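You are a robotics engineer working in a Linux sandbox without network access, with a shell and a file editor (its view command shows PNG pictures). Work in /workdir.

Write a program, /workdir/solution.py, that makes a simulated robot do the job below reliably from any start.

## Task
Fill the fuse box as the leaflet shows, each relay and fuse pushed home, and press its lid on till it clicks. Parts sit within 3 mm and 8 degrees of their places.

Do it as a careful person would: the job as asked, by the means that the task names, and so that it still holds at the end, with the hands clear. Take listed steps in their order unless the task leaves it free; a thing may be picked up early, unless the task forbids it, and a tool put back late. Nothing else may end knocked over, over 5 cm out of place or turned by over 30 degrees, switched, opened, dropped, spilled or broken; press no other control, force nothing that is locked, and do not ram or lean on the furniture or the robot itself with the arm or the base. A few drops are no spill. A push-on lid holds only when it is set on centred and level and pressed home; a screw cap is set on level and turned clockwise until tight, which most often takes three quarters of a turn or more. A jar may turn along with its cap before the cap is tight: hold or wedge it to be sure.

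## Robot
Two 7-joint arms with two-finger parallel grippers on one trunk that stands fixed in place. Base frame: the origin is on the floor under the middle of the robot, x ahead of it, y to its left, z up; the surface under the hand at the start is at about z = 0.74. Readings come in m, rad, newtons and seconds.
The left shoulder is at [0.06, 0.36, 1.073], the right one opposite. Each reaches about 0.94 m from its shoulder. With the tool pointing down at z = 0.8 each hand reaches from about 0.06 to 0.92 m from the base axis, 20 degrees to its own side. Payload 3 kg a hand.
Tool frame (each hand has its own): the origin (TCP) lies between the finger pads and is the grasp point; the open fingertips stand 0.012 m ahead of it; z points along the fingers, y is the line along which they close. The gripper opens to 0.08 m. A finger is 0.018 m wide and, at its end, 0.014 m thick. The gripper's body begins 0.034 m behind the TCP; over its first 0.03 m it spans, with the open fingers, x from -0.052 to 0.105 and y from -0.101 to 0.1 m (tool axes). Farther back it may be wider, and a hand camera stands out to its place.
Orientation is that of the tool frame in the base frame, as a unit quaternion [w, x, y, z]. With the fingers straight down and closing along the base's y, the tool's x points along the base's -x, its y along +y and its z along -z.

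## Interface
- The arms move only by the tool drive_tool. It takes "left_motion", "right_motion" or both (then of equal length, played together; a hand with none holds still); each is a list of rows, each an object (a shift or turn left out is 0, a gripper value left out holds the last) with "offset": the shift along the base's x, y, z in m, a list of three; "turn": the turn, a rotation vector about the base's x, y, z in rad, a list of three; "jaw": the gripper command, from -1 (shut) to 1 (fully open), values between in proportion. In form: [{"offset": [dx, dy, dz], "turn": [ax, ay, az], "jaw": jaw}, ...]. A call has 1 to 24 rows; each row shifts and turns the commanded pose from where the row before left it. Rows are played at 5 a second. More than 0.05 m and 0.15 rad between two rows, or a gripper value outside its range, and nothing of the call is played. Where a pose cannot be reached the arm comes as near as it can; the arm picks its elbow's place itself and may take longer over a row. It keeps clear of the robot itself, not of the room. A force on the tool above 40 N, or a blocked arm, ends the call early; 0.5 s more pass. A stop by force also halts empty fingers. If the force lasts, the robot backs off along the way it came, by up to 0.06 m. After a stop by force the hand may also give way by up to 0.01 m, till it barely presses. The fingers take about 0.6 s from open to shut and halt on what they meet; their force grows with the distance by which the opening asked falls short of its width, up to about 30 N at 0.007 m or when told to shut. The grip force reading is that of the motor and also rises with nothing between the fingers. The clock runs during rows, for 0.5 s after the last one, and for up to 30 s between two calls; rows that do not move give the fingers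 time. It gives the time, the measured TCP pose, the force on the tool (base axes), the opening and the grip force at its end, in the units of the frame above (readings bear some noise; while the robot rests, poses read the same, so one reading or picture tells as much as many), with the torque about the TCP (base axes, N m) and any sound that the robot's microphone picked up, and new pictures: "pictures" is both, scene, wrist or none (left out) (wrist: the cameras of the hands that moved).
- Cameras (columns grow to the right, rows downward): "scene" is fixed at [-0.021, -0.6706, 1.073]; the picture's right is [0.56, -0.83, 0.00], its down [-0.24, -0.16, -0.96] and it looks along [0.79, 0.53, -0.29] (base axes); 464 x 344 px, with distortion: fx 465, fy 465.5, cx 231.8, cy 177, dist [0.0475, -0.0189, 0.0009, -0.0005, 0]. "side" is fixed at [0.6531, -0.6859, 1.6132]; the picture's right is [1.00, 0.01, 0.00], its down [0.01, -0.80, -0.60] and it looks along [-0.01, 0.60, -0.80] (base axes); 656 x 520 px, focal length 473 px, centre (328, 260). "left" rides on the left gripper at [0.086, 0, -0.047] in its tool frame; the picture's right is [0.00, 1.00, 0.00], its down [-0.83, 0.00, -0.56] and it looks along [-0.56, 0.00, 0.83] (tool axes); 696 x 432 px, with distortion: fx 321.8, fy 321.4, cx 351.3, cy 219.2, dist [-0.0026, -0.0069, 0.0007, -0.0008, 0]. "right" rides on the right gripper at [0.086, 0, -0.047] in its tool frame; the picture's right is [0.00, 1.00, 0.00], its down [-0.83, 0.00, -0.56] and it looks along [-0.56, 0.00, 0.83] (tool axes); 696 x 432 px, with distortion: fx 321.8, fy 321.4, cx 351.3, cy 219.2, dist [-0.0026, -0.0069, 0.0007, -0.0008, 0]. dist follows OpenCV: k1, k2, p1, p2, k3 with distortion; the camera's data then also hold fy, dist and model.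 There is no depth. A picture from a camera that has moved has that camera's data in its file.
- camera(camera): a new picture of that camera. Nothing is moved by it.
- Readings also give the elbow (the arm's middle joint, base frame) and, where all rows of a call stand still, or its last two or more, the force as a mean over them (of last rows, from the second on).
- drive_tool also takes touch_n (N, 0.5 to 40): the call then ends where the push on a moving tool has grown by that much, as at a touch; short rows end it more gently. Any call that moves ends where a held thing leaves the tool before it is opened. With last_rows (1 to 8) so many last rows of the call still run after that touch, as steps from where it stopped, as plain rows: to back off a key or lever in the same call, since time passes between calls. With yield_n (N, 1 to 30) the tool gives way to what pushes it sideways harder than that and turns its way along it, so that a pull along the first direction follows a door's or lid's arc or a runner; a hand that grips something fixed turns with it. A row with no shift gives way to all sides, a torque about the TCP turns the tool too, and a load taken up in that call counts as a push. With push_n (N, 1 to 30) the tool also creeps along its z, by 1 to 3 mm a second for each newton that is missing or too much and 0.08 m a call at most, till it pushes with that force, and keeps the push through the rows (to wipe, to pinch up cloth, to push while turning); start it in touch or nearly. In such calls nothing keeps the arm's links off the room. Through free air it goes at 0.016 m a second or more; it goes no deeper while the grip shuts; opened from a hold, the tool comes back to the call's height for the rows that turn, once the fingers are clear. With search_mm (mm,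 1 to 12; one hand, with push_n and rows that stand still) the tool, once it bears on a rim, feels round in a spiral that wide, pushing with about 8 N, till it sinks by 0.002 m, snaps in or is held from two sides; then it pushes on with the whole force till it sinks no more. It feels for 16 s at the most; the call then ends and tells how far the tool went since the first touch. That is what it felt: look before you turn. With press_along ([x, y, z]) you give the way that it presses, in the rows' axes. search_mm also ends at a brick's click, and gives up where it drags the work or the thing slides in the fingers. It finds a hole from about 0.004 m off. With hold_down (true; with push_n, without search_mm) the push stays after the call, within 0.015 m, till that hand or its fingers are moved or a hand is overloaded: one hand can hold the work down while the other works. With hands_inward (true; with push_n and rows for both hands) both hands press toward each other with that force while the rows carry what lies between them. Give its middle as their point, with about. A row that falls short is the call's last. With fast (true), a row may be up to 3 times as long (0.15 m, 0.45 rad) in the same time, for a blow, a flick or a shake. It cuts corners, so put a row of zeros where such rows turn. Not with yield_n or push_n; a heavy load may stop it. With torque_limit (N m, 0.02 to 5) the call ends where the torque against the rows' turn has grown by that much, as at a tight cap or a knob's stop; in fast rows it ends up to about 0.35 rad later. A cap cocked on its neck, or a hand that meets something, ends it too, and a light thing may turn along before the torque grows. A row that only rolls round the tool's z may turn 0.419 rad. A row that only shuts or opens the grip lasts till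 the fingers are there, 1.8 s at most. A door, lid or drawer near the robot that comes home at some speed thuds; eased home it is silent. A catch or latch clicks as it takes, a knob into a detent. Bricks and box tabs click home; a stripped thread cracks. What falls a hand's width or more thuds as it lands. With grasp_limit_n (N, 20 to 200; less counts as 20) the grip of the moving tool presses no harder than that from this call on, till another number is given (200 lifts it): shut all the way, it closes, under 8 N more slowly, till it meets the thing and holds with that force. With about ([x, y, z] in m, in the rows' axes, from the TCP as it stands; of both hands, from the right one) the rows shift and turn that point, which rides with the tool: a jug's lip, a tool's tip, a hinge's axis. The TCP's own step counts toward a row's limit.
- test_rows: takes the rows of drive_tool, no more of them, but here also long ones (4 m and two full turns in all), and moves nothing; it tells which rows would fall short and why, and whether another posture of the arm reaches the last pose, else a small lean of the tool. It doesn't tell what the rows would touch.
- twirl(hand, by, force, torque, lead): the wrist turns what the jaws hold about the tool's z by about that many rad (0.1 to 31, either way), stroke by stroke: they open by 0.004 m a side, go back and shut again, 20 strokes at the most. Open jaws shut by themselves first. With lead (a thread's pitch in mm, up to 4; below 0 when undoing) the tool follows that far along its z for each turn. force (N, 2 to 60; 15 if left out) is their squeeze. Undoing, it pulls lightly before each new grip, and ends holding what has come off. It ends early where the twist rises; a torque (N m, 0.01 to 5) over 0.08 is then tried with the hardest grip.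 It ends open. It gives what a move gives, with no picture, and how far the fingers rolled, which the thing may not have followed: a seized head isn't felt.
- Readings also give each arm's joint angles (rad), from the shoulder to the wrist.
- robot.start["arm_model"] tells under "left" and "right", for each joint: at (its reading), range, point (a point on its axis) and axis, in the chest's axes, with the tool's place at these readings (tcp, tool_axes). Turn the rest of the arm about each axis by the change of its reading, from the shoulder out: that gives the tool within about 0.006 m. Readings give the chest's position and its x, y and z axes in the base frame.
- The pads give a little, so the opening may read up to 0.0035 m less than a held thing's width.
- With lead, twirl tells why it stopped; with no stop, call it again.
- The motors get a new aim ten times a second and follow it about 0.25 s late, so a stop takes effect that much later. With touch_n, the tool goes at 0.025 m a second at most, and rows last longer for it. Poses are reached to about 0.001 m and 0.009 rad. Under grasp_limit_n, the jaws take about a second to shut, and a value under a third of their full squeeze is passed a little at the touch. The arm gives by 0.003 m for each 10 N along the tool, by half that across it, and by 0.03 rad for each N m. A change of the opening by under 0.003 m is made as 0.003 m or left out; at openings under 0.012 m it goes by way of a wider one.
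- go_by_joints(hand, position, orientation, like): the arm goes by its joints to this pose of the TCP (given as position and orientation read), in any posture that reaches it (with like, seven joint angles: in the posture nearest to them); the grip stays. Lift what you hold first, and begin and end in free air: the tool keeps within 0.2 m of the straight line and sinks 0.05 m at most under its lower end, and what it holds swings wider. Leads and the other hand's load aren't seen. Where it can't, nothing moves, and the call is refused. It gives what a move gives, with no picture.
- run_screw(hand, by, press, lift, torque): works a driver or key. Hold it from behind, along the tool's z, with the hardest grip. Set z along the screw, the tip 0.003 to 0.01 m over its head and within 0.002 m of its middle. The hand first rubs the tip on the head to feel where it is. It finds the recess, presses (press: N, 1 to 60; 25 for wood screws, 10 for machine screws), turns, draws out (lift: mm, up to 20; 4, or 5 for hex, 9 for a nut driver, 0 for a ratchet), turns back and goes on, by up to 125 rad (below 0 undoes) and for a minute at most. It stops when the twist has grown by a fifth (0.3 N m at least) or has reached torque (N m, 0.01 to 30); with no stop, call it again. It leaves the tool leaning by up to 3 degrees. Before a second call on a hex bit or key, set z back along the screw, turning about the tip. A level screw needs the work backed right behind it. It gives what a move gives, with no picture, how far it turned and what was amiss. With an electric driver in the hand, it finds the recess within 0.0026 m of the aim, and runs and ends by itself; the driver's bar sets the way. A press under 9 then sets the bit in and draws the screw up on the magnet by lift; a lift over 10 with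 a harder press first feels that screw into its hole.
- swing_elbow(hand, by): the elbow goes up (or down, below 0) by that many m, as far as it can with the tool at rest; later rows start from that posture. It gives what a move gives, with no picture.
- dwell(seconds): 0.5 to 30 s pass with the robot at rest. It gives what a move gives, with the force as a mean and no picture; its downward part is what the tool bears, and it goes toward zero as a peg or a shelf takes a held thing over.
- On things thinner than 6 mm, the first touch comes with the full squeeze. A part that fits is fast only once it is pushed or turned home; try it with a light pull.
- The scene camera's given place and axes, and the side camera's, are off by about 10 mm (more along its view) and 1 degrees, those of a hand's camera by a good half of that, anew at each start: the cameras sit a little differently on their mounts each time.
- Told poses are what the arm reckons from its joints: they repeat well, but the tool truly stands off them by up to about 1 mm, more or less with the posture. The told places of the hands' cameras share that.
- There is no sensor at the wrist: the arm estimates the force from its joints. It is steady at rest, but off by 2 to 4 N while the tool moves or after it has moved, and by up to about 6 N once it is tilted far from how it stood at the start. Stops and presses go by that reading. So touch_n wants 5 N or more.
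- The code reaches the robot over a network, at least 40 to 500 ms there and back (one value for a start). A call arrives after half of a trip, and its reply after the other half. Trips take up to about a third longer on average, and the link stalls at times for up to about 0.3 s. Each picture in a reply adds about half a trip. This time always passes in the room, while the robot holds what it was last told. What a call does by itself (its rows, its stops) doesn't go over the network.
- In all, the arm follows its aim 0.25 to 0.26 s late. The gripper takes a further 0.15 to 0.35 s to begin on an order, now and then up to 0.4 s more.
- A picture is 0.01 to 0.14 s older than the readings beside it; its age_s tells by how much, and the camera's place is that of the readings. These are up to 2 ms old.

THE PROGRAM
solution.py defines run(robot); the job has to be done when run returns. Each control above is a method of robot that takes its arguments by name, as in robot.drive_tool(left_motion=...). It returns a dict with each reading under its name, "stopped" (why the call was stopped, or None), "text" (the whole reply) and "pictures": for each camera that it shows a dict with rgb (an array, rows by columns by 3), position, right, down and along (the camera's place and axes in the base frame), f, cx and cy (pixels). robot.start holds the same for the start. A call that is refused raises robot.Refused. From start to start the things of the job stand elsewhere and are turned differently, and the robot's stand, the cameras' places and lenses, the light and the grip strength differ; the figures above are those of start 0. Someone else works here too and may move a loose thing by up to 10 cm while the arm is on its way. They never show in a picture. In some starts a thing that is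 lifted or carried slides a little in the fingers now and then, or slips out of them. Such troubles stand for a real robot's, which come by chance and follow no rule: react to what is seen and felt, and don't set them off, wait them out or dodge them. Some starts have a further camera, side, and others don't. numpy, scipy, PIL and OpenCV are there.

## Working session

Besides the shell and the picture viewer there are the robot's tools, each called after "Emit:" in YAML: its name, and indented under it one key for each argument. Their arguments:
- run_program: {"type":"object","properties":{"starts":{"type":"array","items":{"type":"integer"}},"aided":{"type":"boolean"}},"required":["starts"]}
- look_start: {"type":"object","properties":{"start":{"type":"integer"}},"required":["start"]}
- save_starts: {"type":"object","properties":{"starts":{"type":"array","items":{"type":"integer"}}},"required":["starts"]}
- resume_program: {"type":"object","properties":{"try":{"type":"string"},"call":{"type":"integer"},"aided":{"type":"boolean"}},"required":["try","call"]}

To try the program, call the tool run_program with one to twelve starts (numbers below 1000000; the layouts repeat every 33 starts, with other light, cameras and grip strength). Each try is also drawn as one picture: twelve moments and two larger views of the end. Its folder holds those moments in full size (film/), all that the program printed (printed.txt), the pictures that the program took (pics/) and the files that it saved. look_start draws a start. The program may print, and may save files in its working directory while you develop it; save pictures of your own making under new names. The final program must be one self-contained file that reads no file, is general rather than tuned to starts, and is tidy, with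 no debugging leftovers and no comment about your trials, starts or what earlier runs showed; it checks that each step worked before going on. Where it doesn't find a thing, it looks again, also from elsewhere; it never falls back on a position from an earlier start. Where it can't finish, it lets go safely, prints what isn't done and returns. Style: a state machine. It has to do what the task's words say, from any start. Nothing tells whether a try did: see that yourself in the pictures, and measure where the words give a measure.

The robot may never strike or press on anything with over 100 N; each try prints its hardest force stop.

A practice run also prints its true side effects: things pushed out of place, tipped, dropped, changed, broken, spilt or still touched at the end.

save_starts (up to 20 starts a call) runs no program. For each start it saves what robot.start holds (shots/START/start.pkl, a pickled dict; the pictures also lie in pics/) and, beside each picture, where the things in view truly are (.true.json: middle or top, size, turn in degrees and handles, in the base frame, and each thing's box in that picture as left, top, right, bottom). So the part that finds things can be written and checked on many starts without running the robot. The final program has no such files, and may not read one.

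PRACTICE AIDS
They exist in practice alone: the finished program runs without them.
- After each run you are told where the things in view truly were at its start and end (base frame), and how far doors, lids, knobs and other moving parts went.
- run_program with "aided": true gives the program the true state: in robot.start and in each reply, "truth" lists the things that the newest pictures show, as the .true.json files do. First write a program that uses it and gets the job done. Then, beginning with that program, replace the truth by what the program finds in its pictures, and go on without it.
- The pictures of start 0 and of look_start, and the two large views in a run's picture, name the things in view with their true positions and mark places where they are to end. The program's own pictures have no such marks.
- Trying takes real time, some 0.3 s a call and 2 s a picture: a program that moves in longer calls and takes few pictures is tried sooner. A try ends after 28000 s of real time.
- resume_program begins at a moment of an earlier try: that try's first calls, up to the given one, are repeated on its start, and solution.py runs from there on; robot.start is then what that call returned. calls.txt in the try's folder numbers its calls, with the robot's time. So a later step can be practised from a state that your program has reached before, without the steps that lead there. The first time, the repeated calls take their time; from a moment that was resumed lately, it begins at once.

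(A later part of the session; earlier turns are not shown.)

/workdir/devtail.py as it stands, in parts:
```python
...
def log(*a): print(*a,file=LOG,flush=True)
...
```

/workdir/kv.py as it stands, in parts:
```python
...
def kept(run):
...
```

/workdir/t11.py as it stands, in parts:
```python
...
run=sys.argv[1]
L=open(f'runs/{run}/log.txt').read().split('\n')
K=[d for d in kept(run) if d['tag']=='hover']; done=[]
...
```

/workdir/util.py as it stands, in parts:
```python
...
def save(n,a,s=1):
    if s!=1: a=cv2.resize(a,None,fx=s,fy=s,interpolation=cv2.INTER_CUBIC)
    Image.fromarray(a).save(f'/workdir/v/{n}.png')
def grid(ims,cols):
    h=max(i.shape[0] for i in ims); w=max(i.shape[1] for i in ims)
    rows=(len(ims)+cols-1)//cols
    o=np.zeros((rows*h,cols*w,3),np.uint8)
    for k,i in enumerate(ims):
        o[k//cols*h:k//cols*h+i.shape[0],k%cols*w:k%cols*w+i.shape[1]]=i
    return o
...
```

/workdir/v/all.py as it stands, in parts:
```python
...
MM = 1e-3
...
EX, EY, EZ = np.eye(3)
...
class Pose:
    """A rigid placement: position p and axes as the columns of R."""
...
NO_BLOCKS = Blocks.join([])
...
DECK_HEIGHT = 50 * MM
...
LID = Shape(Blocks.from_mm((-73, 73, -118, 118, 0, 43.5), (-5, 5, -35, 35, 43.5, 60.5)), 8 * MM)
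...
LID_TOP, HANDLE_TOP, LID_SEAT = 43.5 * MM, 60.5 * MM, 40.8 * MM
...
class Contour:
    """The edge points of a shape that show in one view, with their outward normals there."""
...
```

```bash
cd /workdir && cat src/d_fit.py kv.py devtail.py devexp*.py ed.py; ls runs | tail -30
```

```text
# ------------------------------------------------ fitting things to pictures

class Contour:
    """The edge points of a shape that show in one view, with their outward normals there."""

    def __init__(self, shape, colours, pose, view, screen):
        eye = pose.into(view.pose.p)
        facing = [((eye - shape.points) * normal).sum(1) > 0 for normal in (shape.first, shape.second)]
        shown = (facing[0] | facing[1]) & (shape.blocks.grown(-0.5 * MM).first_hit(eye, shape.points) > 1)
        points = pose.of(shape.points)
        pixels, normals = image_normals(view, points, shape.tangents @ pose.R.T)
        outward = view.project(pose.of(shape.points + (shape.first + shape.second) * MM)) - pixels
        normals *= np.sign((outward * normals).sum(1))[:, None]
        shown &= view.inside(pixels, 3) & (screen.first_hit(view.pose.p, points) > 0.985)
        colours = np.array(colours)
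        rim = facing[0] != facing[1]
        if len(colours) > 1 and colours[0] == colours[1]:
            aside = shape.points + (shape.first + shape.second) * MM
            rim &= np.isinf(shape.blocks.first_hit(eye, aside))
        sight = shape.points - eye
        slant = np.linalg.norm(np.cross(shape.tangents, sight), axis=1) / np.linalg.norm(sight, axis=1)
        self.view, self.scale = view, view.scale_at(pose.p)
        self.points, self.pixels, self.normals = points[shown], pixels[shown], normals[shown]
        self.rim, self.colours, self.main = rim[shown], colours[shape.owner[shown]], shape.owner[shown] == 0
        self.weights = (shape.lengths * slant * self.scale / 10)[shown] * np.where(self.main, 1, 0.6)

    def slopes(self):
        """Pixels that each point moves along its normal for each metre along x, y and z."""
        moved = self.view.project(self.points[:, None] + np.eye(3) * 0.1 * MM) - self.pixels[:, None]
        return (moved * self.normals[:, None]).sum(2) / (0.1 * MM)

    def responses(self, reach, blur):
        """Along each normal, every half pixel: how much the thing's colour ends there, and
        how much of an edge of any kind there is."""
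        steps = np.arange(-reach, reach + 0.25, 0.5)
        aside = self.normals[:, None, ::-1] * vec(1, -1) * 1.2
        line = self.pixels[:, None] + self.normals[:, None] * steps[:, None]
        rgb = sum(sample(self.view.colour, line + aside * k) for k in (-1, 0, 1)) / 3
        shades, like = shade(rgb), np.zeros(rgb.shape[:2])
        for colour in set(self.colours):
            chosen = self.colours == colour
            like[chosen] = likeness(colour, [value[chosen] for value in shades])
        gain = 2 * blur * math.sqrt(2 * math.pi)
        ending = -ndimage.gaussian_filter1d(like, 2 * blur, axis=1, order=1, mode="nearest") * gain
        slope = ndimage.gaussian_filter1d(rgb, 2 * blur, axis=1, order=1, mode="nearest")
        change = np.linalg.norm(slope, axis=2) * gain
        return ending * self.rim[:, None], change / (change + 0.5 * shades[2] + 15)

    def merit(self, reach, blur):
        ending, change = self.responses(reach, blur)
        return (ending + change * np.where(self.rim, 0.9, 0.6)[:, None]) * self.weights[:, None]


def merit_at(table, offsets):
    """Sum of the contour points' merits for each row of offsets, in pixels."""
    last = table.shape[1] - 1
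    place = np.clip(offsets * 2 + last / 2, 0, last - 1e-6)
    whole = place.astype(int)
    flat, index = table.ravel(), whole + np.arange(len(table)) * table.shape[1]
    return (flat[index] + (flat[index + 1] - flat[index]) * (place - whole)).sum(-1)


def twisted(pose, frame, twist):
    """The pose after a shift and a turn along the axes of a frame, about that frame's origin."""
    return frame.nudged(twist) @ frame.inv() @ pose


def align(shape, colours, pose, sights, frame, spread):
    """The pose near a given one that best fits the edges in some (view, what may hide it) pairs.
    The spread tells how far it may be off along and about the frame's axes."""
    random, twist, spread = np.random.default_rng(0), np.zeros(6), np.asarray(spread, float)
    for narrowing in (1.0, 0.35, 0.12):
        contours = [Contour(shape, colours, twisted(pose, frame, twist), *sight) for sight in sights]
        contours = [contour for contour in contours if len(contour.points) > 3]
        if not contours:
            break
        slopes = np.vstack([contour.slopes() for contour in contours]) @ frame.R
        levers = frame.into(np.vstack([contour.points for contour in contours])) - twist[:3]
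        jacobian = np.c_[slopes, np.cross(levers, slopes)] * spread
        blur = float(np.clip(0.3 * narrowing * np.median(np.linalg.norm(jacobian, axis=1)), 0.9, 3))
        reach = math.ceil(min(3 * narrowing * np.linalg.norm(jacobian, axis=1).max() + 3 * blur, 45))
        table = np.vstack([contour.merit(reach, blur) for contour in contours])
        so_far, mean, root = twist / np.maximum(spread, 1e-9), np.zeros(6), np.eye(6) * narrowing
        for _ in range(9):
            trials = mean + random.standard_normal((240, 6)) @ root.T
            merit = merit_at(table, trials @ jacobian.T) - 0.25 * ((trials + so_far) ** 2).sum(1)
            best = trials[np.argsort(merit)[-30:]]
            root = np.linalg.cholesky((best - mean).T @ (best - mean) / len(best) + 1e-8 * np.eye(6))
            mean = best.mean(0)
        twist = twist + mean * spread
    return twisted(pose, frame, twist)


def agreement(shape, colours, pose, sights):
    """How well, from about 0 to 1, the pictures show the thing at a pose, and how many
    pixels of its outline that rests on."""
    total = weight = 0.0
    for sight in sights:
        contour = Contour(shape, colours, pose, *sight)
        if len(contour.points) > 3:
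            ending, change = (values[:, 8:13].max(1) for values in contour.responses(5, 1.1))
            total += (np.where(contour.rim, 0.7 * ending + 0.5 * change, 0.5 * change) * contour.weights).sum()
            weight += (np.where(contour.rim, 1, 0.35) * contour.weights).sum()
    return total / max(weight, 1e-6), 10 * weight


def sweep(shape, colours, lying, place, sights, radius, yaws):
    """For each yaw, the best pose of a thing that lies level within a radius of a place."""
    steps = np.linspace(-radius, radius, 2 * math.ceil(radius / (1.6 * MM)) + 1)
    shifts = np.array([(x, y, 0) for x in steps for y in steps if math.hypot(x, y) <= radius * 1.05])
    found = []
    for yaw in yaws:
        pose, merit, weight = flat_pose(*place, yaw) @ lying, np.zeros(len(shifts)), 1e-6
        for sight in sights:
            contour = Contour(shape, colours, pose, *sight)
            if len(contour.points) > 3:
                blur = max(contour.scale * 1.1 * MM, 1.0)
                table = contour.merit(math.ceil(contour.scale * radius * 1.3 + 2 * blur), blur)
                merit += merit_at(table, shifts @ contour.slopes().T)
                weight += (np.where(contour.rim, 1, 0.35) * contour.weights).sum()
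        found.append((merit.max() / weight, pose.moved(shifts[merit.argmax()])))
    return sorted(found, key=lambda item: -item[0])


def with_hand(view, screen):
    """A view and all that may hide something in it, the hand's own fingers included."""
    return view, screen + fingers(view.opening).grown(1.5 * MM).at(view.tool)


def clearest(views, screen, point, count):
    """The few views that show a point largest and from above, but from different sides."""
    rated = []
    for view in views:
        sight = with_hand(view, screen)
        around = point + vec(0, 0, 0, 1, 0, 0, -1, 0, 0, 0, 1, 0, 0, -1, 0).reshape(-1, 3) * 12 * MM
        shown = np.mean(view.inside(view.project(around), 4) & (view.pose.into(around)[:, 2] > 0.03)
                        & (sight[1].first_hit(view.pose.p, around) > 0.96))
        way = unit(view.pose.p - point)
        if shown > 0.5:
            rated.append([shown ** 2 * math.sqrt(max(way[2], 0.05)) / np.linalg.norm(view.pose.p - point), way, sight])
    chosen = []
    while rated and len(chosen) < count:
        rated.sort(key=lambda item: item[0])
        _, way, sight = rated.pop()
        chosen.append(sight)
        for item in rated:
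            item[0] *= 0.4 + 0.6 * ramp(np.linalg.norm(item[1] - way), 0, 0.45)
    return chosen


def vote(views, screen, grid, colours):
    """For each colour, how much the views agree that the points of a grid have it."""
    points = grid.reshape(-1, 3)
    totals, weights = {colour: np.zeros(len(points)) for colour in colours}, np.full(len(points), 0.3)
    for view in views:
        pixels = view.project(points)
        seen = np.flatnonzero(view.inside(pixels) & (view.pose.into(points)[:, 2] > 0.03))
        hit = with_hand(view, screen)[1].first_hit(view.pose.p, points[seen])
        seen, backed = seen[hit > 1], np.isfinite(hit[hit > 1])
        away = view.pose.p - points[seen]
        weight = 0.3 * away[:, 2] ** 2 / np.linalg.norm(away, axis=1) ** 4 / 3
        shades = shade(sample(view.colour, pixels[seen]))
        weights[seen] += weight
        for colour in colours:
            like = likeness(colour, shades)
            totals[colour][seen] += weight * (np.where(backed, 0.3 * like, like) if colour not in HUES else like)
    return {colour: (total / weights).reshape(grid.shape[:2]) for colour, total in totals.items()}


def level_grid(frame, xs, ys, height, step):
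    x, y = np.meshgrid(np.arange(*xs, step), np.arange(*ys, step), indexing="ij")
    return frame.of(np.stack([x, y, np.full_like(x, height)], -1))


def peaks(votes, grid, size, least, count):
    """The highest few places of a vote map, smoothed to a thing's size."""
    cells = size / np.linalg.norm(grid[1, 0] - grid[0, 0])
    smooth = ndimage.gaussian_filter(votes, cells / 3.5)
    tops = (smooth == ndimage.maximum_filter(smooth, 2 * int(cells * 0.6) + 1)) & (smooth > least)
    order = np.argsort(-smooth[tops])[:count]
    return list(grid[tops][order])


def best_placement(votes, grid, inside, outside, yaws):
    """Where on a vote map a footprint has most votes inside it and fewest round it: (score, pose)."""
    step = np.linalg.norm(grid[1, 0] - grid[0, 0])
    half = math.ceil(np.linalg.norm((inside + outside).corners()[..., :2], axis=-1).max() / step)
    cells = level_grid(Pose(), (-half, half + 1), (-half, half + 1), 0, 1) * step
    found = []
    for yaw in yaws:
        turned = flat_pose(0, 0, 0, yaw).into(cells)
        within, near = (blocks.distances(turned).min(-1) == 0 for blocks in (inside, outside))
        template = within / within.sum() - (near & ~within) / (near & ~within).sum()
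        scores = cv2.filter2D(votes.astype(np.float32), -1, template, borderType=cv2.BORDER_CONSTANT)
        best = np.unravel_index(scores.argmax(), scores.shape)
        found.append((float(scores[best]), flat_pose(*grid[best], yaw + math.atan2(*(grid[1, 0] - grid[0, 0])[1::-1]))))
    return max(found, key=lambda item: item[0])
from viz import *
def kept(run):
    out=[]
    with open(f'runs/{run}/kept.pkl','rb') as f:
        while True:
            try: d=pickle.load(f)
            except EOFError: break
            v=View.__new__(View); v.__dict__.update(d['view'])
            for k in('tool','pose','told'): setattr(v,k,Pose(*getattr(v,k)))
            d['view']=v; d['pose']=d['pose'] and Pose(*d['pose']); d['deck']=Pose(*d['deck']); d['kind']=KIND.get(d['kind']); out.append(d)
    return out
def show_held(d,size=200,zoom=1.3,pose=None):
    v=d['view']; k=d['kind']; P=v.tool@(pose or d['pose'])
    im=draw(k.shape,P,(v,fingers(v.opening+1.5*MM).at(v.tool)),size,zoom,k.colours(d['colour']),centre=P.p+P.R[:,2]*.005)
    cv2.putText(im,'%d %s'%(d['call'],d['tag']),(3,12),0,.4,(255,255,0)); return im
if __name__=='__main__':
    K=[d for d in kept(sys.argv[1]) if d['tag'] in sys.argv[2].split(',')]
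    K=K[slice(*[int(a) if a else None for a in sys.argv[3].split(':')])]
    save('a',grid([show_held(d) for d in K],int(sys.argv[4]) if len(sys.argv)>4 else 5))


import sys, pickle, os, time, traceback, copy
LOG=open('log.txt','w')
np.set_printoptions(suppress=True,linewidth=250,precision=3,formatter={'float':lambda x:('%.1f'%x if abs(x)>=1.5 or x==0 else '%.3f'%x)})
def log(*a): print(*a,file=LOG,flush=True)
def say(*a): log(*a); SAID.append(' '.join(map(str,a)))
SAID=[]; KEPT=[]; NCALL=[0]; LAST={}
def vd(v): return dict(hand=v.hand,opening=v.opening,rgb=v.rgb,focal=v.focal,centre=v.centre,dist=v.dist,size=v.size,tool=(v.tool.p,v.tool.R),pose=(v.pose.p,v.pose.R),told=(v.told.p,v.told.R))
def keep(tag,job,pose=None,view=None):
    v=view or LAST['view']
    with open('kept.pkl','ab') as f: pickle.dump(dict(tag=tag,view=vd(v),kind=job.part and job.part.kind.name,colour=job.part and job.part.colour,pose=pose and (pose.p,pose.R),socket=SOCKETS.index(job.socket) if job.socket else None,deck=(job.scene.deck.p,job.scene.deck.R),call=NCALL[0]),f)
def checkpoint(job,state): pass
def dev_offset(job): return np.zeros(3)
_look=Arms.look
def look(self,hand):
    NCALL[0]+=1; LAST['view']=_look(self,hand); return LAST['view']
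Arms.look=look
_play=Arms.play
def play(self,motions,**o):
    NCALL[0]+=1; r=_play(self,motions,**o); R=self.reading
    for h in motions:
        log('      #%d'%NCALL[0],h[0],len(motions[h]),'t%.0f'%R['clock'],self.pose(h).p*1e3,'F',self.force(h),'w%.1f'%(self.opening(h)*1e3),'q',np.round(R[h+'_joint angles'],1).tolist(),R['stopped'] or '',R.get('heard',''))
    return r
Arms.play=play
exec(open('/workdir/devexp.py').read())
def run(robot):
    t=time.time(); job=Job(robot)
    try: job.run()
    except Exception: say(traceback.format_exc())
    print('seated',len(job.scene.seated),'snaps',job.arms.clicks,'clock',job.arms.reading['clock'],'real %.0f'%(time.time()-t),'; '.join(SAID))
def checkpoint(job,state):
    if job.given_up or job.tries['recover']>10: raise RuntimeError('dev abort')
def checkpoint(job,state):
    if job.given_up or job.tries['recover']>10: raise RuntimeError('dev abort')
JOB=[None]
def checkpoint(job,state):
    JOB[0]=job; JOB.append(state)
    if job.given_up or job.tries['recover']>26: raise RuntimeError('dev abort')
RNG=np.random.default_rng()
_play2=Arms.play
NS=[0,0]
def play2(self,motions,**o):
    job=JOB[0]; h=job and job.holder
    if h and list(motions)==[h] and not o and len(motions[h])>=2 and self.opening(h)>EMPTY and JOB[-1].name not in('RECOVER','LEAVE'):
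        rows=[dict(r) for r in motions[h]]
        moving=sum(np.linalg.norm(r.get('offset',[0,0,0])) for r in rows)>0.03
        lid=job.part is None
        if moving and NS[lid]<(2 if lid else 12) and RNG.random()<(0.12*len(rows)/3 if lid else 0.011*len(rows)):
            NS[lid]+=1
            k=int(RNG.integers(0,max(len(rows)-1,1))); rows=rows[:k+3]
            rows[k]['jaw']=jaw_command(self.opening(h)+0.014)
            _play2(self,{h:rows}); p=(self.pose(h).p*1e3).round().astype(int).tolist()
            _play2(self,{h:[{}]*3})
            _play2(self,{h:[{'jaw':-1}]})
            say('SAB',job.part.colour+job.part.kind.name[:3] if job.part else 'lid',p)
            return 'sab'
    return _play2(self,motions,**o)
Arms.play=play2
def checkpoint(job,state):
    if job.given_up or job.tries['recover']>18: raise RuntimeError('dev abort')
RNG=np.random.default_rng()
SAB=[int(RNG.integers(0,2)),int(RNG.integers(2,4)),int(RNG.integers(4,7)),int(RNG.integers(7,12)),int(RNG.integers(12,18))]
def dev_offset(job):
    if SOCKETS.index(job.socket) in SAB and job.again(('sab',job.socket),1):
        hand=job.holder; deck=job.scene.deck
        P=Pose(deck.of(job.socket.place.p+vec(RNG.uniform(-.03,.0) if job.socket.x_mm>20 else RNG.uniform(-.015,.015) if job.socket.x_mm>-20 else RNG.uniform(0,.04),RNG.uniform(-.02,.02),.055+.022)),inserting_axes(hand,deck)@rot(RNG.normal(0,.1,3)))
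        job.travel(hand,P); job.arms.set_opening(hand,.05); job.arms.set_opening(hand,0)
        raise Interrupted('SAB%d'%SOCKETS.index(job.socket))
    return np.zeros(3)
def sub(f,*pairs):
    s=open(f).read()
    for a,b in pairs:
        assert s.count(a)==1,(f,a,s.count(a)); s=s.replace(a,b)
    open(f,'w').write(s)
def swap(f,start,end,new):
    s=open(f).read(); assert s.count(start)==1,(start,s.count(start)); i=s.index(start); j=s.index(end,i+len(start)) if end else len(s)
    open(f,'w').write(s[:i]+new+s[j:])
019_start3
019_start30
020_start14
020_start20
020_start22
020_start27
020_start6
020_start7
021_start40
021_start47
021_start53
021_start61
022_start33
022_start38
022_start44
022_start50
022_start56
022_start62
023_start100
023_start101
023_start102
023_start103
023_start104
023_start105
023_start106
023_start107
023_start108
023_start109
023_start110
023_start111
```

```bash
cd /workdir && export OMP_NUM_THREADS=1 OPENBLAS_NUM_THREADS=1 && awk '/== TAKE_LID/{f=1} f' runs/023_start110/log.txt | cut -c1-200 | head -70; cat viz.py | head -60
```

```text
== TAKE_LID 1642.1 orange maxi fuse (socket at -44, -90 mm)
      #881 r 5 t1644 [857.4 -429.7 859.7] F [-0.900 0.0 -0.100] w80.1 q [-0.1, 1.0, -0.0, 1.2, -0.1, 0.8, 0.3]  
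lid near 0.9118750668679049 [1.8 -0.337 -0.255] -0.3783322400460319
      #883 r 1 t1646 [857.5 -430.3 845.3] F [0.600 0.700 0.800] w80.1 q [-0.1, 1.0, -0.0, 1.2, -0.1, 0.8, 0.3]  
      #884 r 2 t1647 [857.5 -430.0 827.0] F [0.100 0.0 1.7] w80.1 q [-0.1, 1.0, -0.0, 1.2, -0.1, 0.7, 0.3]  
      #885 r 1 t1648 [856.5 -431.0 826.7] F [0.200 -0.100 1.6] w80.1 q [-0.1, 1.0, -0.0, 1.2, -0.1, 0.7, 0.3]  
      #886 r 9 t1650 [856.8 -431.3 799.9] F [1.000 0.200 2.3] w80.1 q [-0.1, 1.1, -0.0, 1.2, -0.1, 0.7, 0.3]  
descend [0.299 0.075 0.047] None
      #887 r 1 t1652 [856.8 -431.4 800.2] F [-0.800 0.300 1.5] w69.7 q [-0.1, 1.1, -0.0, 1.2, -0.0, 0.7, 0.3]  
      #888 r 6 t1654 [857.6 -430.3 889.1] F [0.100 -0.500 -3.5] w69.7 q [-0.1, 0.9, -0.0, 1.2, -0.0, 0.8, 0.3]  
== SET_LID 1653.8 orange maxi fuse (socket at -44, -90 mm)
      #889 r 18 t1658 [586.4 -98.1 901.9] F [-0.500 -0.300 -0.600] w69.7 q [0.4, 0.3, 0.1, 2.2, -0.3, 0.5, 0.7]  
      #891 r 13 t1662 [585.8 -99.0 864.5] F [-0.100 -0.300 -1.200] w69.7 q [0.4, 0.4, 0.0, 2.2, -0.3, 0.4, 0.7]  
      #892 r 1 t1662 [586.7 -98.4 861.8] F [-0.500 -1.000 0.100] w69.7 q [0.4, 0.4, 0.0, 2.2, -0.3, 0.4, 0.7]  
      #893 r 1 t1663 [585.7 -101.0 860.8] F [0.300 -0.800 0.100] w69.7 q [0.4, 0.4, 0.0, 2.2, -0.3, 0.4, 0.7]  
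      #894 r 1 t1664 [585.3 -99.6 861.3] F [0.0 -1.8 -0.300] w69.7 q [0.4, 0.4, 0.0, 2.2, -0.3, 0.4, 0.7]  
      #895 r 7 t1666 [585.6 -99.8 848.5] F [2.8 -0.600 0.200] w69.7 q [0.4, 0.4, 0.0, 2.2, -0.3, 0.4, 0.7] stopped in row 7 (right hand): the force on the tool changed by as much as was asked; the com
LID False [-0.100 0.500 7.0]
      #896 r 1 t1668 [585.7 -99.8 848.6] F [2.5 0.0 2.4] w79.8 q [0.4, 0.4, 0.0, 2.2, -0.3, 0.4, 0.7]  
      #897 r 2 t1669 [585.2 -99.9 908.1] F [-0.300 0.100 0.600] w79.8 q [0.4, 0.3, 0.1, 2.2, -0.3, 0.5, 0.7]  
== FIND_LID 1668.6 orange maxi fuse (socket at -44, -90 mm)
      #898 r 4 t1670 [582.1 -99.9 1008.4] F [0.500 -0.700 -0.500] w79.8 q [0.3, 0.3, 0.2, 1.8, 0.1, 1.3, 0.4]  
      #900 r 10 t1673 [578.4 -122.2 1007.8] F [1.5 -1.300 -1.7] w79.8 q [0.2, 0.2, 0.2, 2.0, -0.2, 1.1, -0.7]  
      #902 r 16 t1677 [555.1 -71.7 1004.9] F [1.7 -1.9 0.0] w79.8 q [0.4, 0.2, 0.1, 2.0, 0.1, 1.0, 1.3]  
lid (array([0.577, -0.080, 0.747]), -5.660646362713083)
== DRAG 1677.4 orange maxi fuse (socket at -44, -90 mm)
      #904 r 19 t1712 [587.3 -83.5 871.9] F [0.800 -1.6 0.700] w0.0 q [0.2, 0.5, 0.3, 1.8, -0.3, 1.0, -0.9]  
      #905 r 2 t1713 [587.8 -83.8 856.9] F [-0.400 -2.2 6.4] w0.0 q [0.2, 0.6, 0.3, 1.8, -0.3, 1.0, -0.9]  
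      #906 r 1 t1714 [588.0 -83.4 856.7] F [-3.6 -5.2 13.2] w0.0 q [0.2, 0.6, 0.3, 1.8, -0.3, 1.0, -0.9]  
      #907 r 1 t1715 [588.2 -83.1 856.0] F [-3.2 -6.4 16.8] w0.0 q [0.2, 0.6, 0.3, 1.8, -0.3, 1.0, -0.9]  
      #908 r 1 t1716 [588.2 -83.1 855.9] F [-5.3 -8.0 21.7] w0.0 q [0.2, 0.6, 0.3, 1.8, -0.3, 1.0, -0.9]  
      #909 r 12 t1717 [588.6 -82.8 855.6] F [0.300 -1.7 2.5] w0.0 q [0.2, 0.6, 0.3, 1.8, -0.3, 1.0, -0.9] stopped in row 2 (right hand): the force on the tool changed by as much as was asked; the comm
descend [0.676 -0.056 28.5] stopped in row 2 (right hand): the force on the tool changed by as much as was asked; the commanded pose now lies on the row's line, as far along as the tool got
DRAG None False [59.0 12.0] [0.0 0.0] 23
      #910 r 2 t1718 [586.8 -82.3 914.8] F [0.600 -1.6 0.0] w0.0 q [0.2, 0.5, 0.4, 1.8, -0.2, 1.1, -0.9]  
== FIND_LID 1717.8 orange maxi fuse (socket at -44, -90 mm)
      #911 r 13 t1721 [572.4 -79.2 1007.5] F [0.900 -2.1 0.300] w80.1 q [0.3, 0.3, 0.2, 1.8, 0.1, 1.3, 0.5]  
      #913 r 10 t1724 [567.8 -100.6 1006.7] F [2.3 0.0 -1.5] w80.1 q [0.2, 0.2, 0.3, 2.0, -0.2, 1.1, -0.6]  
      #915 r 16 t1728 [546.5 -50.2 1004.9] F [-0.800 -0.500 -0.400] w80.1 q [0.4, 0.2, 0.2, 2.0, 0.1, 1.0, 1.3]  
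lid None
== FIND_LID 1728.3 orange maxi fuse (socket at -44, -90 mm)
      #917 r 13 t1732 [367.2 -598.5 980.3] F [1.8 0.600 1.400] w80.1 q [-0.1, -0.4, -0.6, 2.7, -0.3, 0.8, -0.8]  
      #918 l 1 t1734 [370.2 598.5 980.0] F [-2.5 -1.5 2.1] w79.8 q [-0.2, -0.4, -0.5, 2.7, -0.2, 0.8, -0.8]  
      #919 l 9 t1736 [450.6 228.2 1043.6] F [-0.600 -2.5 2.3] w79.8 q [0.1, -0.4, 0.2, 2.5, 0.1, 1.0, 0.3]  
      #921 l 13 t1740 [565.5 199.9 993.0] F [-2.1 -1.6 1.200] w79.8 q [0.2, 0.1, 0.2, 2.1, -0.5, 1.2, -0.9]  
      #923 l 6 t1742 [565.3 -59.7 992.5] F [-1.9 -1.200 0.600] w79.8 q [0.6, 0.6, 0.3, 1.4, -0.5, 1.5, -0.6]  
      #925 l 13 t1745 [410.6 28.9 977.6] F [1.5 -3.9 0.100] w79.8 q [0.4, 0.1, 0.2, 2.2, 0.2, 1.2, 0.6]  
      #927 l 8 t1748 [721.3 199.1 995.0] F [-0.500 -3.5 1.000] w79.8 q [0.2, 0.5, 0.0, 1.6, -0.0, 1.1, 0.2]  
      #929 l 7 t1750 [746.0 287.2 995.4] F [-0.900 -0.800 0.500] w79.8 q [0.0, 0.5, 0.1, 1.6, -0.1, 1.1, -0.6]  
      #931 l 10 t1753 [506.0 -91.6 987.3] F [-1.100 -1.300 0.200] w79.8 q [0.5, 0.4, 0.3, 1.7, -0.1, 1.1, 0.3]  
      #933 l 6 t1755 [355.3 98.9 988.2] F [-0.600 -3.4 0.100] w79.8 q [0.4, -0.1, 0.2, 2.4, 0.3, 1.3, 0.4]  
      #935 l 12 t1758 [367.9 600.1 981.5] F [-3.5 -1.6 -0.200] w79.8 q [-0.1, -0.4, -0.6, 2.7, -0.3, 0.8, -0.8]  
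      #936 r 1 t1759 [368.1 -599.0 980.0] F [1.6 -1.6 -0.400] w80.1 q [-0.1, -0.4, -0.6, 2.7, -0.3, 0.8, -0.8]  
      #937 r 5 t1761 [449.5 -429.9 1043.7] F [1.100 -3.2 -1.300] w80.1 q [0.1, -0.4, -0.2, 2.6, -0.1, 1.0, -0.1]  
      #939 r 13 t1764 [563.3 -401.4 991.3] F [2.7 -1.8 0.900] w80.1 q [0.2, -0.0, -0.2, 2.3, -0.6, 0.9, -1.2]  
      #941 r 6 t1766 [564.1 -141.3 992.4] F [2.8 -2.9 -0.100] w80.1 q [0.5, 0.2, 0.1, 2.0, -0.4, 1.2, -0.8]  
      #943 r 13 t1770 [408.4 -229.6 977.4] F [1.6 -0.800 -0.400] w80.1 q [0.4, -0.2, -0.0, 2.5, 0.1, 1.2, 0.3]  
      #945 r 8 t1772 [719.8 -399.2 993.7] F [0.100 -0.400 1.300] w80.1 q [0.2, 0.4, -0.3, 1.7, 0.1, 1.0, -0.1]  
      #947 r 7 t1775 [744.7 -488.8 992.8] F [1.9 -0.800 1.5] w80.1 q [-0.1, 0.5, -0.2, 1.5, 0.1, 1.1, -1.0]  
      #949 r 10 t1778 [503.8 -108.2 985.6] F [1.9 -1.300 -0.200] w80.1 q [0.4, 0.0, 0.1, 2.2, -0.0, 0.9, 0.0]  
      #951 r 6 t1780 [354.1 -298.7 986.0] F [1.000 -1.6 -1.000] w80.1 q [0.2, -0.3, -0.1, 2.6, 0.1, 1.4, 0.1]  
lid None
== FIND_LID 1780.0 orange maxi fuse (socket at -44, -90 mm)
      #953 r 7 t1783 [367.7 -598.1 979.6] F [-0.200 -1.200 0.600] w80.1 q [-0.0, -0.4, -0.6, 2.7, -0.3, 0.8, -0.8]  
      #954 l 1 t1784 [368.4 600.2 981.8] F [-0.700 -2.9 0.700] w79.8 q [-0.1, -0.4, -0.6, 2.7, -0.3, 0.8, -0.8]  
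      #955 l 8 t1786 [421.7 268.8 1057.0] F [0.200 -2.5 0.700] w79.8 q [0.2, -0.5, 0.0, 2.6, 0.0, 1.2, -0.0]  
      #957 l 13 t1790 [531.1 272.3 1008.1] F [-2.3 -1.8 0.400] w79.8 q [0.3, -0.1, 0.0, 2.4, -0.6, 1.0, -1.1]  
      #959 l 6 t1792 [532.0 12.3 1007.3] F [-0.600 0.300 1.100] w79.8 q [0.6, 0.3, 0.3, 1.8, -0.6, 1.4, -0.8]  
      #961 l 13 t1795 [379.3 75.8 993.3] F [0.300 -2.6 1.8] w79.8 q [0.5, -0.0, 0.2, 2.3, 0.2, 1.3, 0.3]  
      #963 l 8 t1798 [692.3 239.9 1007.5] F [-1.200 -1.100 2.0] w79.8 q [0.3, 0.4, -0.1, 1.7, 0.0, 1.2, -0.1]  
from data import *
def draw(shape,pose,sight,size=120,zoom=2,colours=None,centre=None,gamma=.6):
    v=sight[0]
    c=v.project(pose.of(shape.blocks.centres[0]) if centre is None else centre)
    M=np.array([[-zoom,0,zoom*c[0]+size*zoom/2],[0,-zoom,zoom*c[1]+size*zoom/2]])
    im=cv2.warpAffine((255*(np.clip(v.colour,0,255)/255)**gamma).astype(np.uint8),M,(int(size*zoom),)*2,flags=cv2.INTER_CUBIC)
    C=Contour(shape,colours or ['red']*len(shape.blocks),pose,*sight)
    for p,r in zip(C.pixels,C.rim):
        q=M@np.r_[p,1]; cv2.circle(im,(int(q[0]*8),int(q[1]*8)),8,(255,0,255) if r else (255,255,255),-1,cv2.LINE_AA,3)
    return im
KIND={k.name:k for k in (SQUARE,NARROW,CARTRIDGE,MAXI)}
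```

```bash
cd /workdir && export OMP_NUM_THREADS=1 OPENBLAS_NUM_THREADS=1 && cat > t35.py <<'E'
from kv import *
K=[d for d in kept('023_start110') if d['tag']=='lid']
print([(d['call']) for d in K][:12])
ims=[]
for d in K[:6]:
    v=d['view']; im=(255*(np.clip(v.colour,0,255)/255)**.7).astype(np.uint8).copy()
    P=d['pose']
    if d['call']>895: P=d['deck']@Pose(EZ*(LID_SEAT+7*MM-DECK_HEIGHT))
    C=Contour(LID,['smoke']*2,P,v,NO_BLOCKS)
    for p in C.pixels: cv2.circle(im,(int(p[0]*8),int(p[1]*8)),10,(255,0,255),-1,cv2.LINE_AA,3)
    ims.append(np.ascontiguousarray(im[::-1,::-1]))
save('a',grid(ims[:6],2))
E
python t35.py
```

```text
[880, 880, 880, 882, 890, 903, 903, 903, 916, 916, 916, 952]
```

View /workdir/v/a.png

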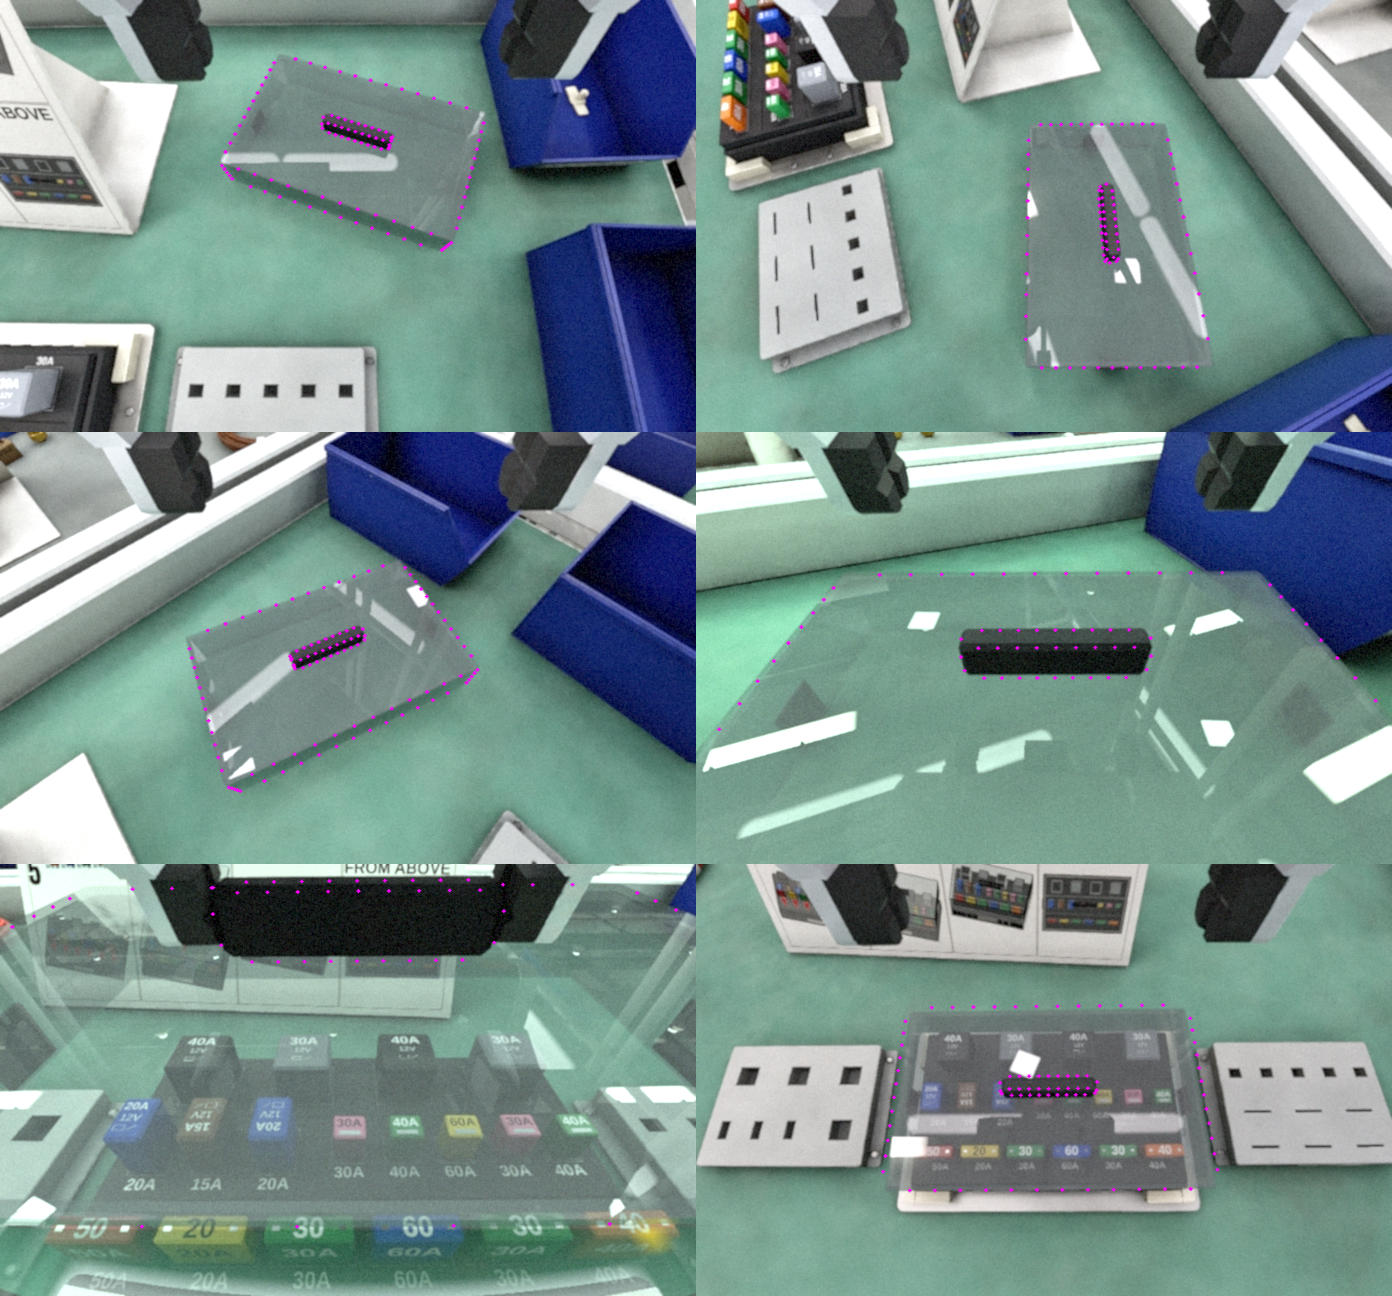

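```bash
cd /workdir && export OMP_NUM_THREADS=1 OPENBLAS_NUM_THREADS=1 && ls runs/023_start110 && cat > t36.py <<'E'
from kv import *
import glob,re,itertools as it
# all lid look-ups whose lid lay on or over the box
for run in sorted(os.listdir('runs')):
    if run<'018' or not os.path.exists(f'runs/{run}/kept.pkl'): continue
    L=open(f'runs/{run}/log.txt').read()
    lids=re.findall(r'^lid (.*)$',L,re.M); lids=[l for l in lids if not l.startswith('near')]
    if len(lids)>1: print(run,[re.sub(r'array|[\(\)]','',l)[:32] for l in lids][:7], re.findall(r'^LID .*$',L,re.M))
E
python t36.py
```

```text
calls.txt
film
film.png
kept.pkl
log.txt
pics
printed.txt
solution.py
018_start1 ['[0.931, -0.182, 0.740], 40.69124', '[0.873, -0.190, 0.740], 42.03090', '[0.859, -0.216, 0.740], 42.22317'] ['LID True [-0.200 -0.200 -1.200]']
020_start22 ['[0.955, -0.284, 0.739], -26.2355', '[0.860, -0.289, 0.739], -29.3488'] ['LID True [-0.200 -0.100 -1.9]']
020_start6 ['[0.886, -0.249, 0.740], 84.97865', '[0.881, -0.252, 0.739], 85.06415'] ['LID True [-0.300 0.200 4.9]']
021_start40 ['[0.833, -0.245, 0.740], 35.37061', '[0.836, -0.252, 0.740], 41.10743'] ['LID True [-0.0 -0.500 -2.0]']
022_start33 ['[0.933, -0.344, 0.738], -71.2668', '[0.867, -0.342, 0.737], -69.8138', '[0.627, -0.042, 0.787], 0.749540'] ['LID True [0.500 0.200 -0.500]']
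022_start44 ['[0.856, -0.432, 0.740], -20.1073', '[0.545, -0.265, 0.787], -16.5649', '[0.547, -0.256, 0.785], -17.4168'] ['LID True [-0.400 0.800 -0.500]']
022_start56 ['[0.848, -0.286, 0.739], -49.8427', '[0.498, -0.092, 0.777], -43.6810'] ['LID True [-0.600 1.200 2.3]']
023_start100 ['[0.931, -0.181, 0.740], 40.40997', '[0.882, -0.202, 0.739], 42.25862', '[0.859, -0.222, 0.740], 43.80657'] ['LID True [-0.300 -0.300 -2.5]']
023_start101 ['[0.857, -0.324, 0.739], -8.22301', '[0.642, -0.051, 0.744], 1.357307', '[0.857, -0.327, 0.739], -8.01083'] ['LID True [0.400 -0.300 -0.600]']
023_start107 ['[0.903, -0.258, 0.739], 74.36510', '[0.903, -0.258, 0.739], 74.54854'] ['LID True [0.300 -0.400 -1.400]']
023_start108 ['[0.945, -0.381, 0.741], -48.5456', '[0.849, -0.398, 0.741], -48.3175'] ['LID True [-0.200 0.200 0.200]']
023_start109 ['[0.957, -0.313, 0.740], -67.0175', '[0.907, -0.387, 0.740], -66.6346'] ['LID True [-0.400 -1.100 -2.3]']
023_start110 ['[0.856, -0.431, 0.740], -20.1215', '[0.577, -0.080, 0.747], -5.66064', 'None', 'None', 'None', 'None', 'None'] ['LID False [-0.100 0.500 7.0]']
```

```bash
cd /workdir && export OMP_NUM_THREADS=1 OPENBLAS_NUM_THREADS=1 && for r in 023_start101 022_start33 022_start44 022_start56; do echo $r; awk '/== TAKE_LID/{f=1} f' runs/$r/log.txt | grep -v '^      #' | cut -c1-150 | head -30; done; awk '/== TAKE_LID/{f=1} f' runs/023_start101/log.txt | cut -c1-220 | sed -n 8,24p
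```

```text
023_start101
== TAKE_LID 1448.9 orange maxi fuse (socket at -44, -90 mm)
lid near 0.8104788639170465 [2.6 -0.322 0.051] -0.32502969791403946
descend [-0.326 -0.069 -0.946] None
INT TAKE_LID 804 slip
== RECOVER 1459.3 orange maxi fuse (socket at -44, -90 mm)
== SET_LID 1464.1 orange maxi fuse (socket at -44, -90 mm)
INT SET_LID 811 the hand is empty
== RECOVER 1467.2 orange maxi fuse (socket at -44, -90 mm)
== CHOOSE 1469.6 orange maxi fuse (socket at -44, -90 mm)
== FIND_LID 1469.6 orange maxi fuse (socket at -44, -90 mm)
lid (array([0.642, -0.051, 0.744]), 1.3573077435100271)
== DRAG 1477.7 orange maxi fuse (socket at -44, -90 mm)
descend [0.202 -0.799 -6.6] None
DRAG None False [-109.0 -73.0] [0.0 0.0] 22
== FIND_LID 1493.0 orange maxi fuse (socket at -44, -90 mm)
lid (array([0.857, -0.327, 0.739]), -8.010833911740734)
== TAKE_LID 1501.1 orange maxi fuse (socket at -44, -90 mm)
lid near 0.8302590387013655 [2.2 1.8 -0.020] -0.42320690000495004
descend [-0.491 -0.079 -0.122] None
== SET_LID 1514.4 orange maxi fuse (socket at -44, -90 mm)
LID True [0.400 -0.300 -0.600]
== LEAVE 1533.7 orange maxi fuse (socket at -44, -90 mm)
022_start33
== TAKE_LID 2473.2 orange maxi fuse (socket at -44, -90 mm)
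lid near 0.58875976642848 [2.7 1.218 0.147] -0.534971037591553
descend [-0.079 0.659 0.400] None
== SET_LID 2486.3 orange maxi fuse (socket at -44, -90 mm)
SAB lid [635, -49, 902]
INT SET_LID 1221 sab
== RECOVER 2493.5 orange maxi fuse (socket at -44, -90 mm)
== CHOOSE 2496.1 orange maxi fuse (socket at -44, -90 mm)
== FIND_LID 2496.1 orange maxi fuse (socket at -44, -90 mm)
lid (array([0.627, -0.042, 0.787]), 0.7495400331050919)
== TAKE_LID 2507.9 orange maxi fuse (socket at -44, -90 mm)
descend [0.021 -0.116 -0.141] None
== SET_LID 2531.8 orange maxi fuse (socket at -44, -90 mm)
LID True [0.500 0.200 -0.500]
== LEAVE 2555.9 orange maxi fuse (socket at -44, -90 mm)
022_start44
== TAKE_LID 2514.0 orange maxi fuse (socket at -44, -90 mm)
lid near 0.9920592710145673 [2.3 -0.090 -0.232] -0.022231034994772147
descend [0.267 0.615 0.254] None
== SET_LID 2525.7 orange maxi fuse (socket at -44, -90 mm)
SAB lid [499, -268, 902]
INT SET_LID 1456 sab
== RECOVER 2531.2 orange maxi fuse (socket at -44, -90 mm)
== CHOOSE 2533.1 orange maxi fuse (socket at -44, -90 mm)
== FIND_LID 2533.1 orange maxi fuse (socket at -44, -90 mm)
lid (array([0.545, -0.265, 0.787]), -16.564983945841345)
== TAKE_LID 2541.7 orange maxi fuse (socket at -44, -90 mm)
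descend [0.260 0.149 -0.212] None
SAB lid [536, -278, 901]
INT TAKE_LID 1478 sab
== RECOVER 2563.4 orange maxi fuse (socket at -44, -90 mm)
== CHOOSE 2565.2 orange maxi fuse (socket at -44, -90 mm)
== FIND_LID 2565.2 orange maxi fuse (socket at -44, -90 mm)
lid (array([0.547, -0.256, 0.785]), -17.416878086909282)
== TAKE_LID 2574.7 orange maxi fuse (socket at -44, -90 mm)
descend [-0.485 0.162 0.332] None
== SET_LID 2594.2 orange maxi fuse (socket at -44, -90 mm)
LID True [-0.400 0.800 -0.500]
== LEAVE 2611.3 orange maxi fuse (socket at -44, -90 mm)
022_start56
== TAKE_LID 2649.5 orange maxi fuse (socket at -44, -90 mm)
lid near 0.593233122587905 [2.0 0.029 -0.074] -0.0994748180658646
descend [-0.022 0.193 0.112] None
== SET_LID 2663.1 orange maxi fuse (socket at -44, -90 mm)
SAB lid [498, -118, 903]
INT SET_LID 1331 sab
== RECOVER 2669.5 orange maxi fuse (socket at -44, -90 mm)
== CHOOSE 2672.0 orange maxi fuse (socket at -44, -90 mm)
== FIND_LID 2672.0 orange maxi fuse (socket at -44, -90 mm)
lid (array([0.498, -0.092, 0.777]), -43.68100710708762)
== TAKE_LID 2682.6 orange maxi fuse (socket at -44, -90 mm)
descend [0.128 -0.030 0.048] None
== SET_LID 2705.0 orange maxi fuse (socket at -44, -90 mm)
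LID True [-0.600 1.200 2.3]
== LEAVE 2727.7 orange maxi fuse (socket at -44, -90 mm)
      #803 r 1 t1458 [856.8 -324.8 798.6] F [-1.400 -1.300 -1.6] w69.6 q [0.0, 1.1, 0.1, 1.2, -0.2, 0.7, 0.3]  
      #804 r 6 t1459 [856.5 -324.1 875.0] F [-3.3 -1.400 -3.1] w23.5 q [-0.0, 0.9, 0.1, 1.2, -0.1, 0.8, 0.3] stopped in row 6 (right hand): the held thing left the tool; the commanded pose is now the measured one 
INT TAKE_LID 804 slip
== RECOVER 1459.3 orange maxi fuse (socket at -44, -90 mm)
      #805 r 1 t1460 [856.4 -323.9 877.9] F [-0.400 -0.100 -4.0] w0.0 q [-0.0, 0.9, 0.1, 1.2, -0.1, 0.8, 0.3]  
      #806 r 1 t1461 [856.6 -324.0 880.9] F [-1.7 -1.8 -2.9] w0.0 q [-0.0, 0.9, 0.1, 1.2, -0.1, 0.8, 0.3]  
      #807 r 1 t1462 [856.4 -324.0 883.9] F [-1.6 -0.700 -3.4] w0.0 q [-0.0, 0.9, 0.1, 1.2, -0.1, 0.8, 0.3]  
      #808 r 1 t1462 [856.5 -324.1 886.8] F [-3.1 -1.200 -3.2] w0.0 q [-0.0, 0.9, 0.1, 1.2, -0.1, 0.8, 0.3]  
      #809 r 1 t1463 [856.3 -324.1 890.4] F [-2.1 -1.6 -3.1] w0.0 q [-0.0, 0.9, 0.1, 1.2, -0.1, 0.8, 0.3]  
      #810 r 1 t1464 [856.6 -324.5 919.5] F [-1.6 -0.600 -3.2] w0.0 q [-0.0, 0.9, 0.1, 1.2, -0.1, 0.9, 0.3]  
== SET_LID 1464.1 orange maxi fuse (socket at -44, -90 mm)
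      #811 r 12 t1467 [633.6 -50.0 899.9] F [-1.6 1.200 -1.6] w0.0 q [0.4, 0.5, 0.1, 2.0, -0.3, 0.6, 0.7]  
INT SET_LID 811 the hand is empty
== RECOVER 1467.2 orange maxi fuse (socket at -44, -90 mm)
      #812 r 1 t1469 [633.5 -50.1 900.1] F [-2.0 1.400 -1.400] w15.1 q [0.4, 0.5, 0.1, 2.0, -0.3, 0.6, 0.7]  
      #813 r 1 t1470 [633.6 -50.6 931.1] F [-2.5 -0.200 -2.6] w15.1 q [0.4, 0.4, 0.2, 2.0, -0.3, 0.6, 0.7]  
== CHOOSE 1469.6 orange maxi fuse (socket at -44, -90 mm)
```

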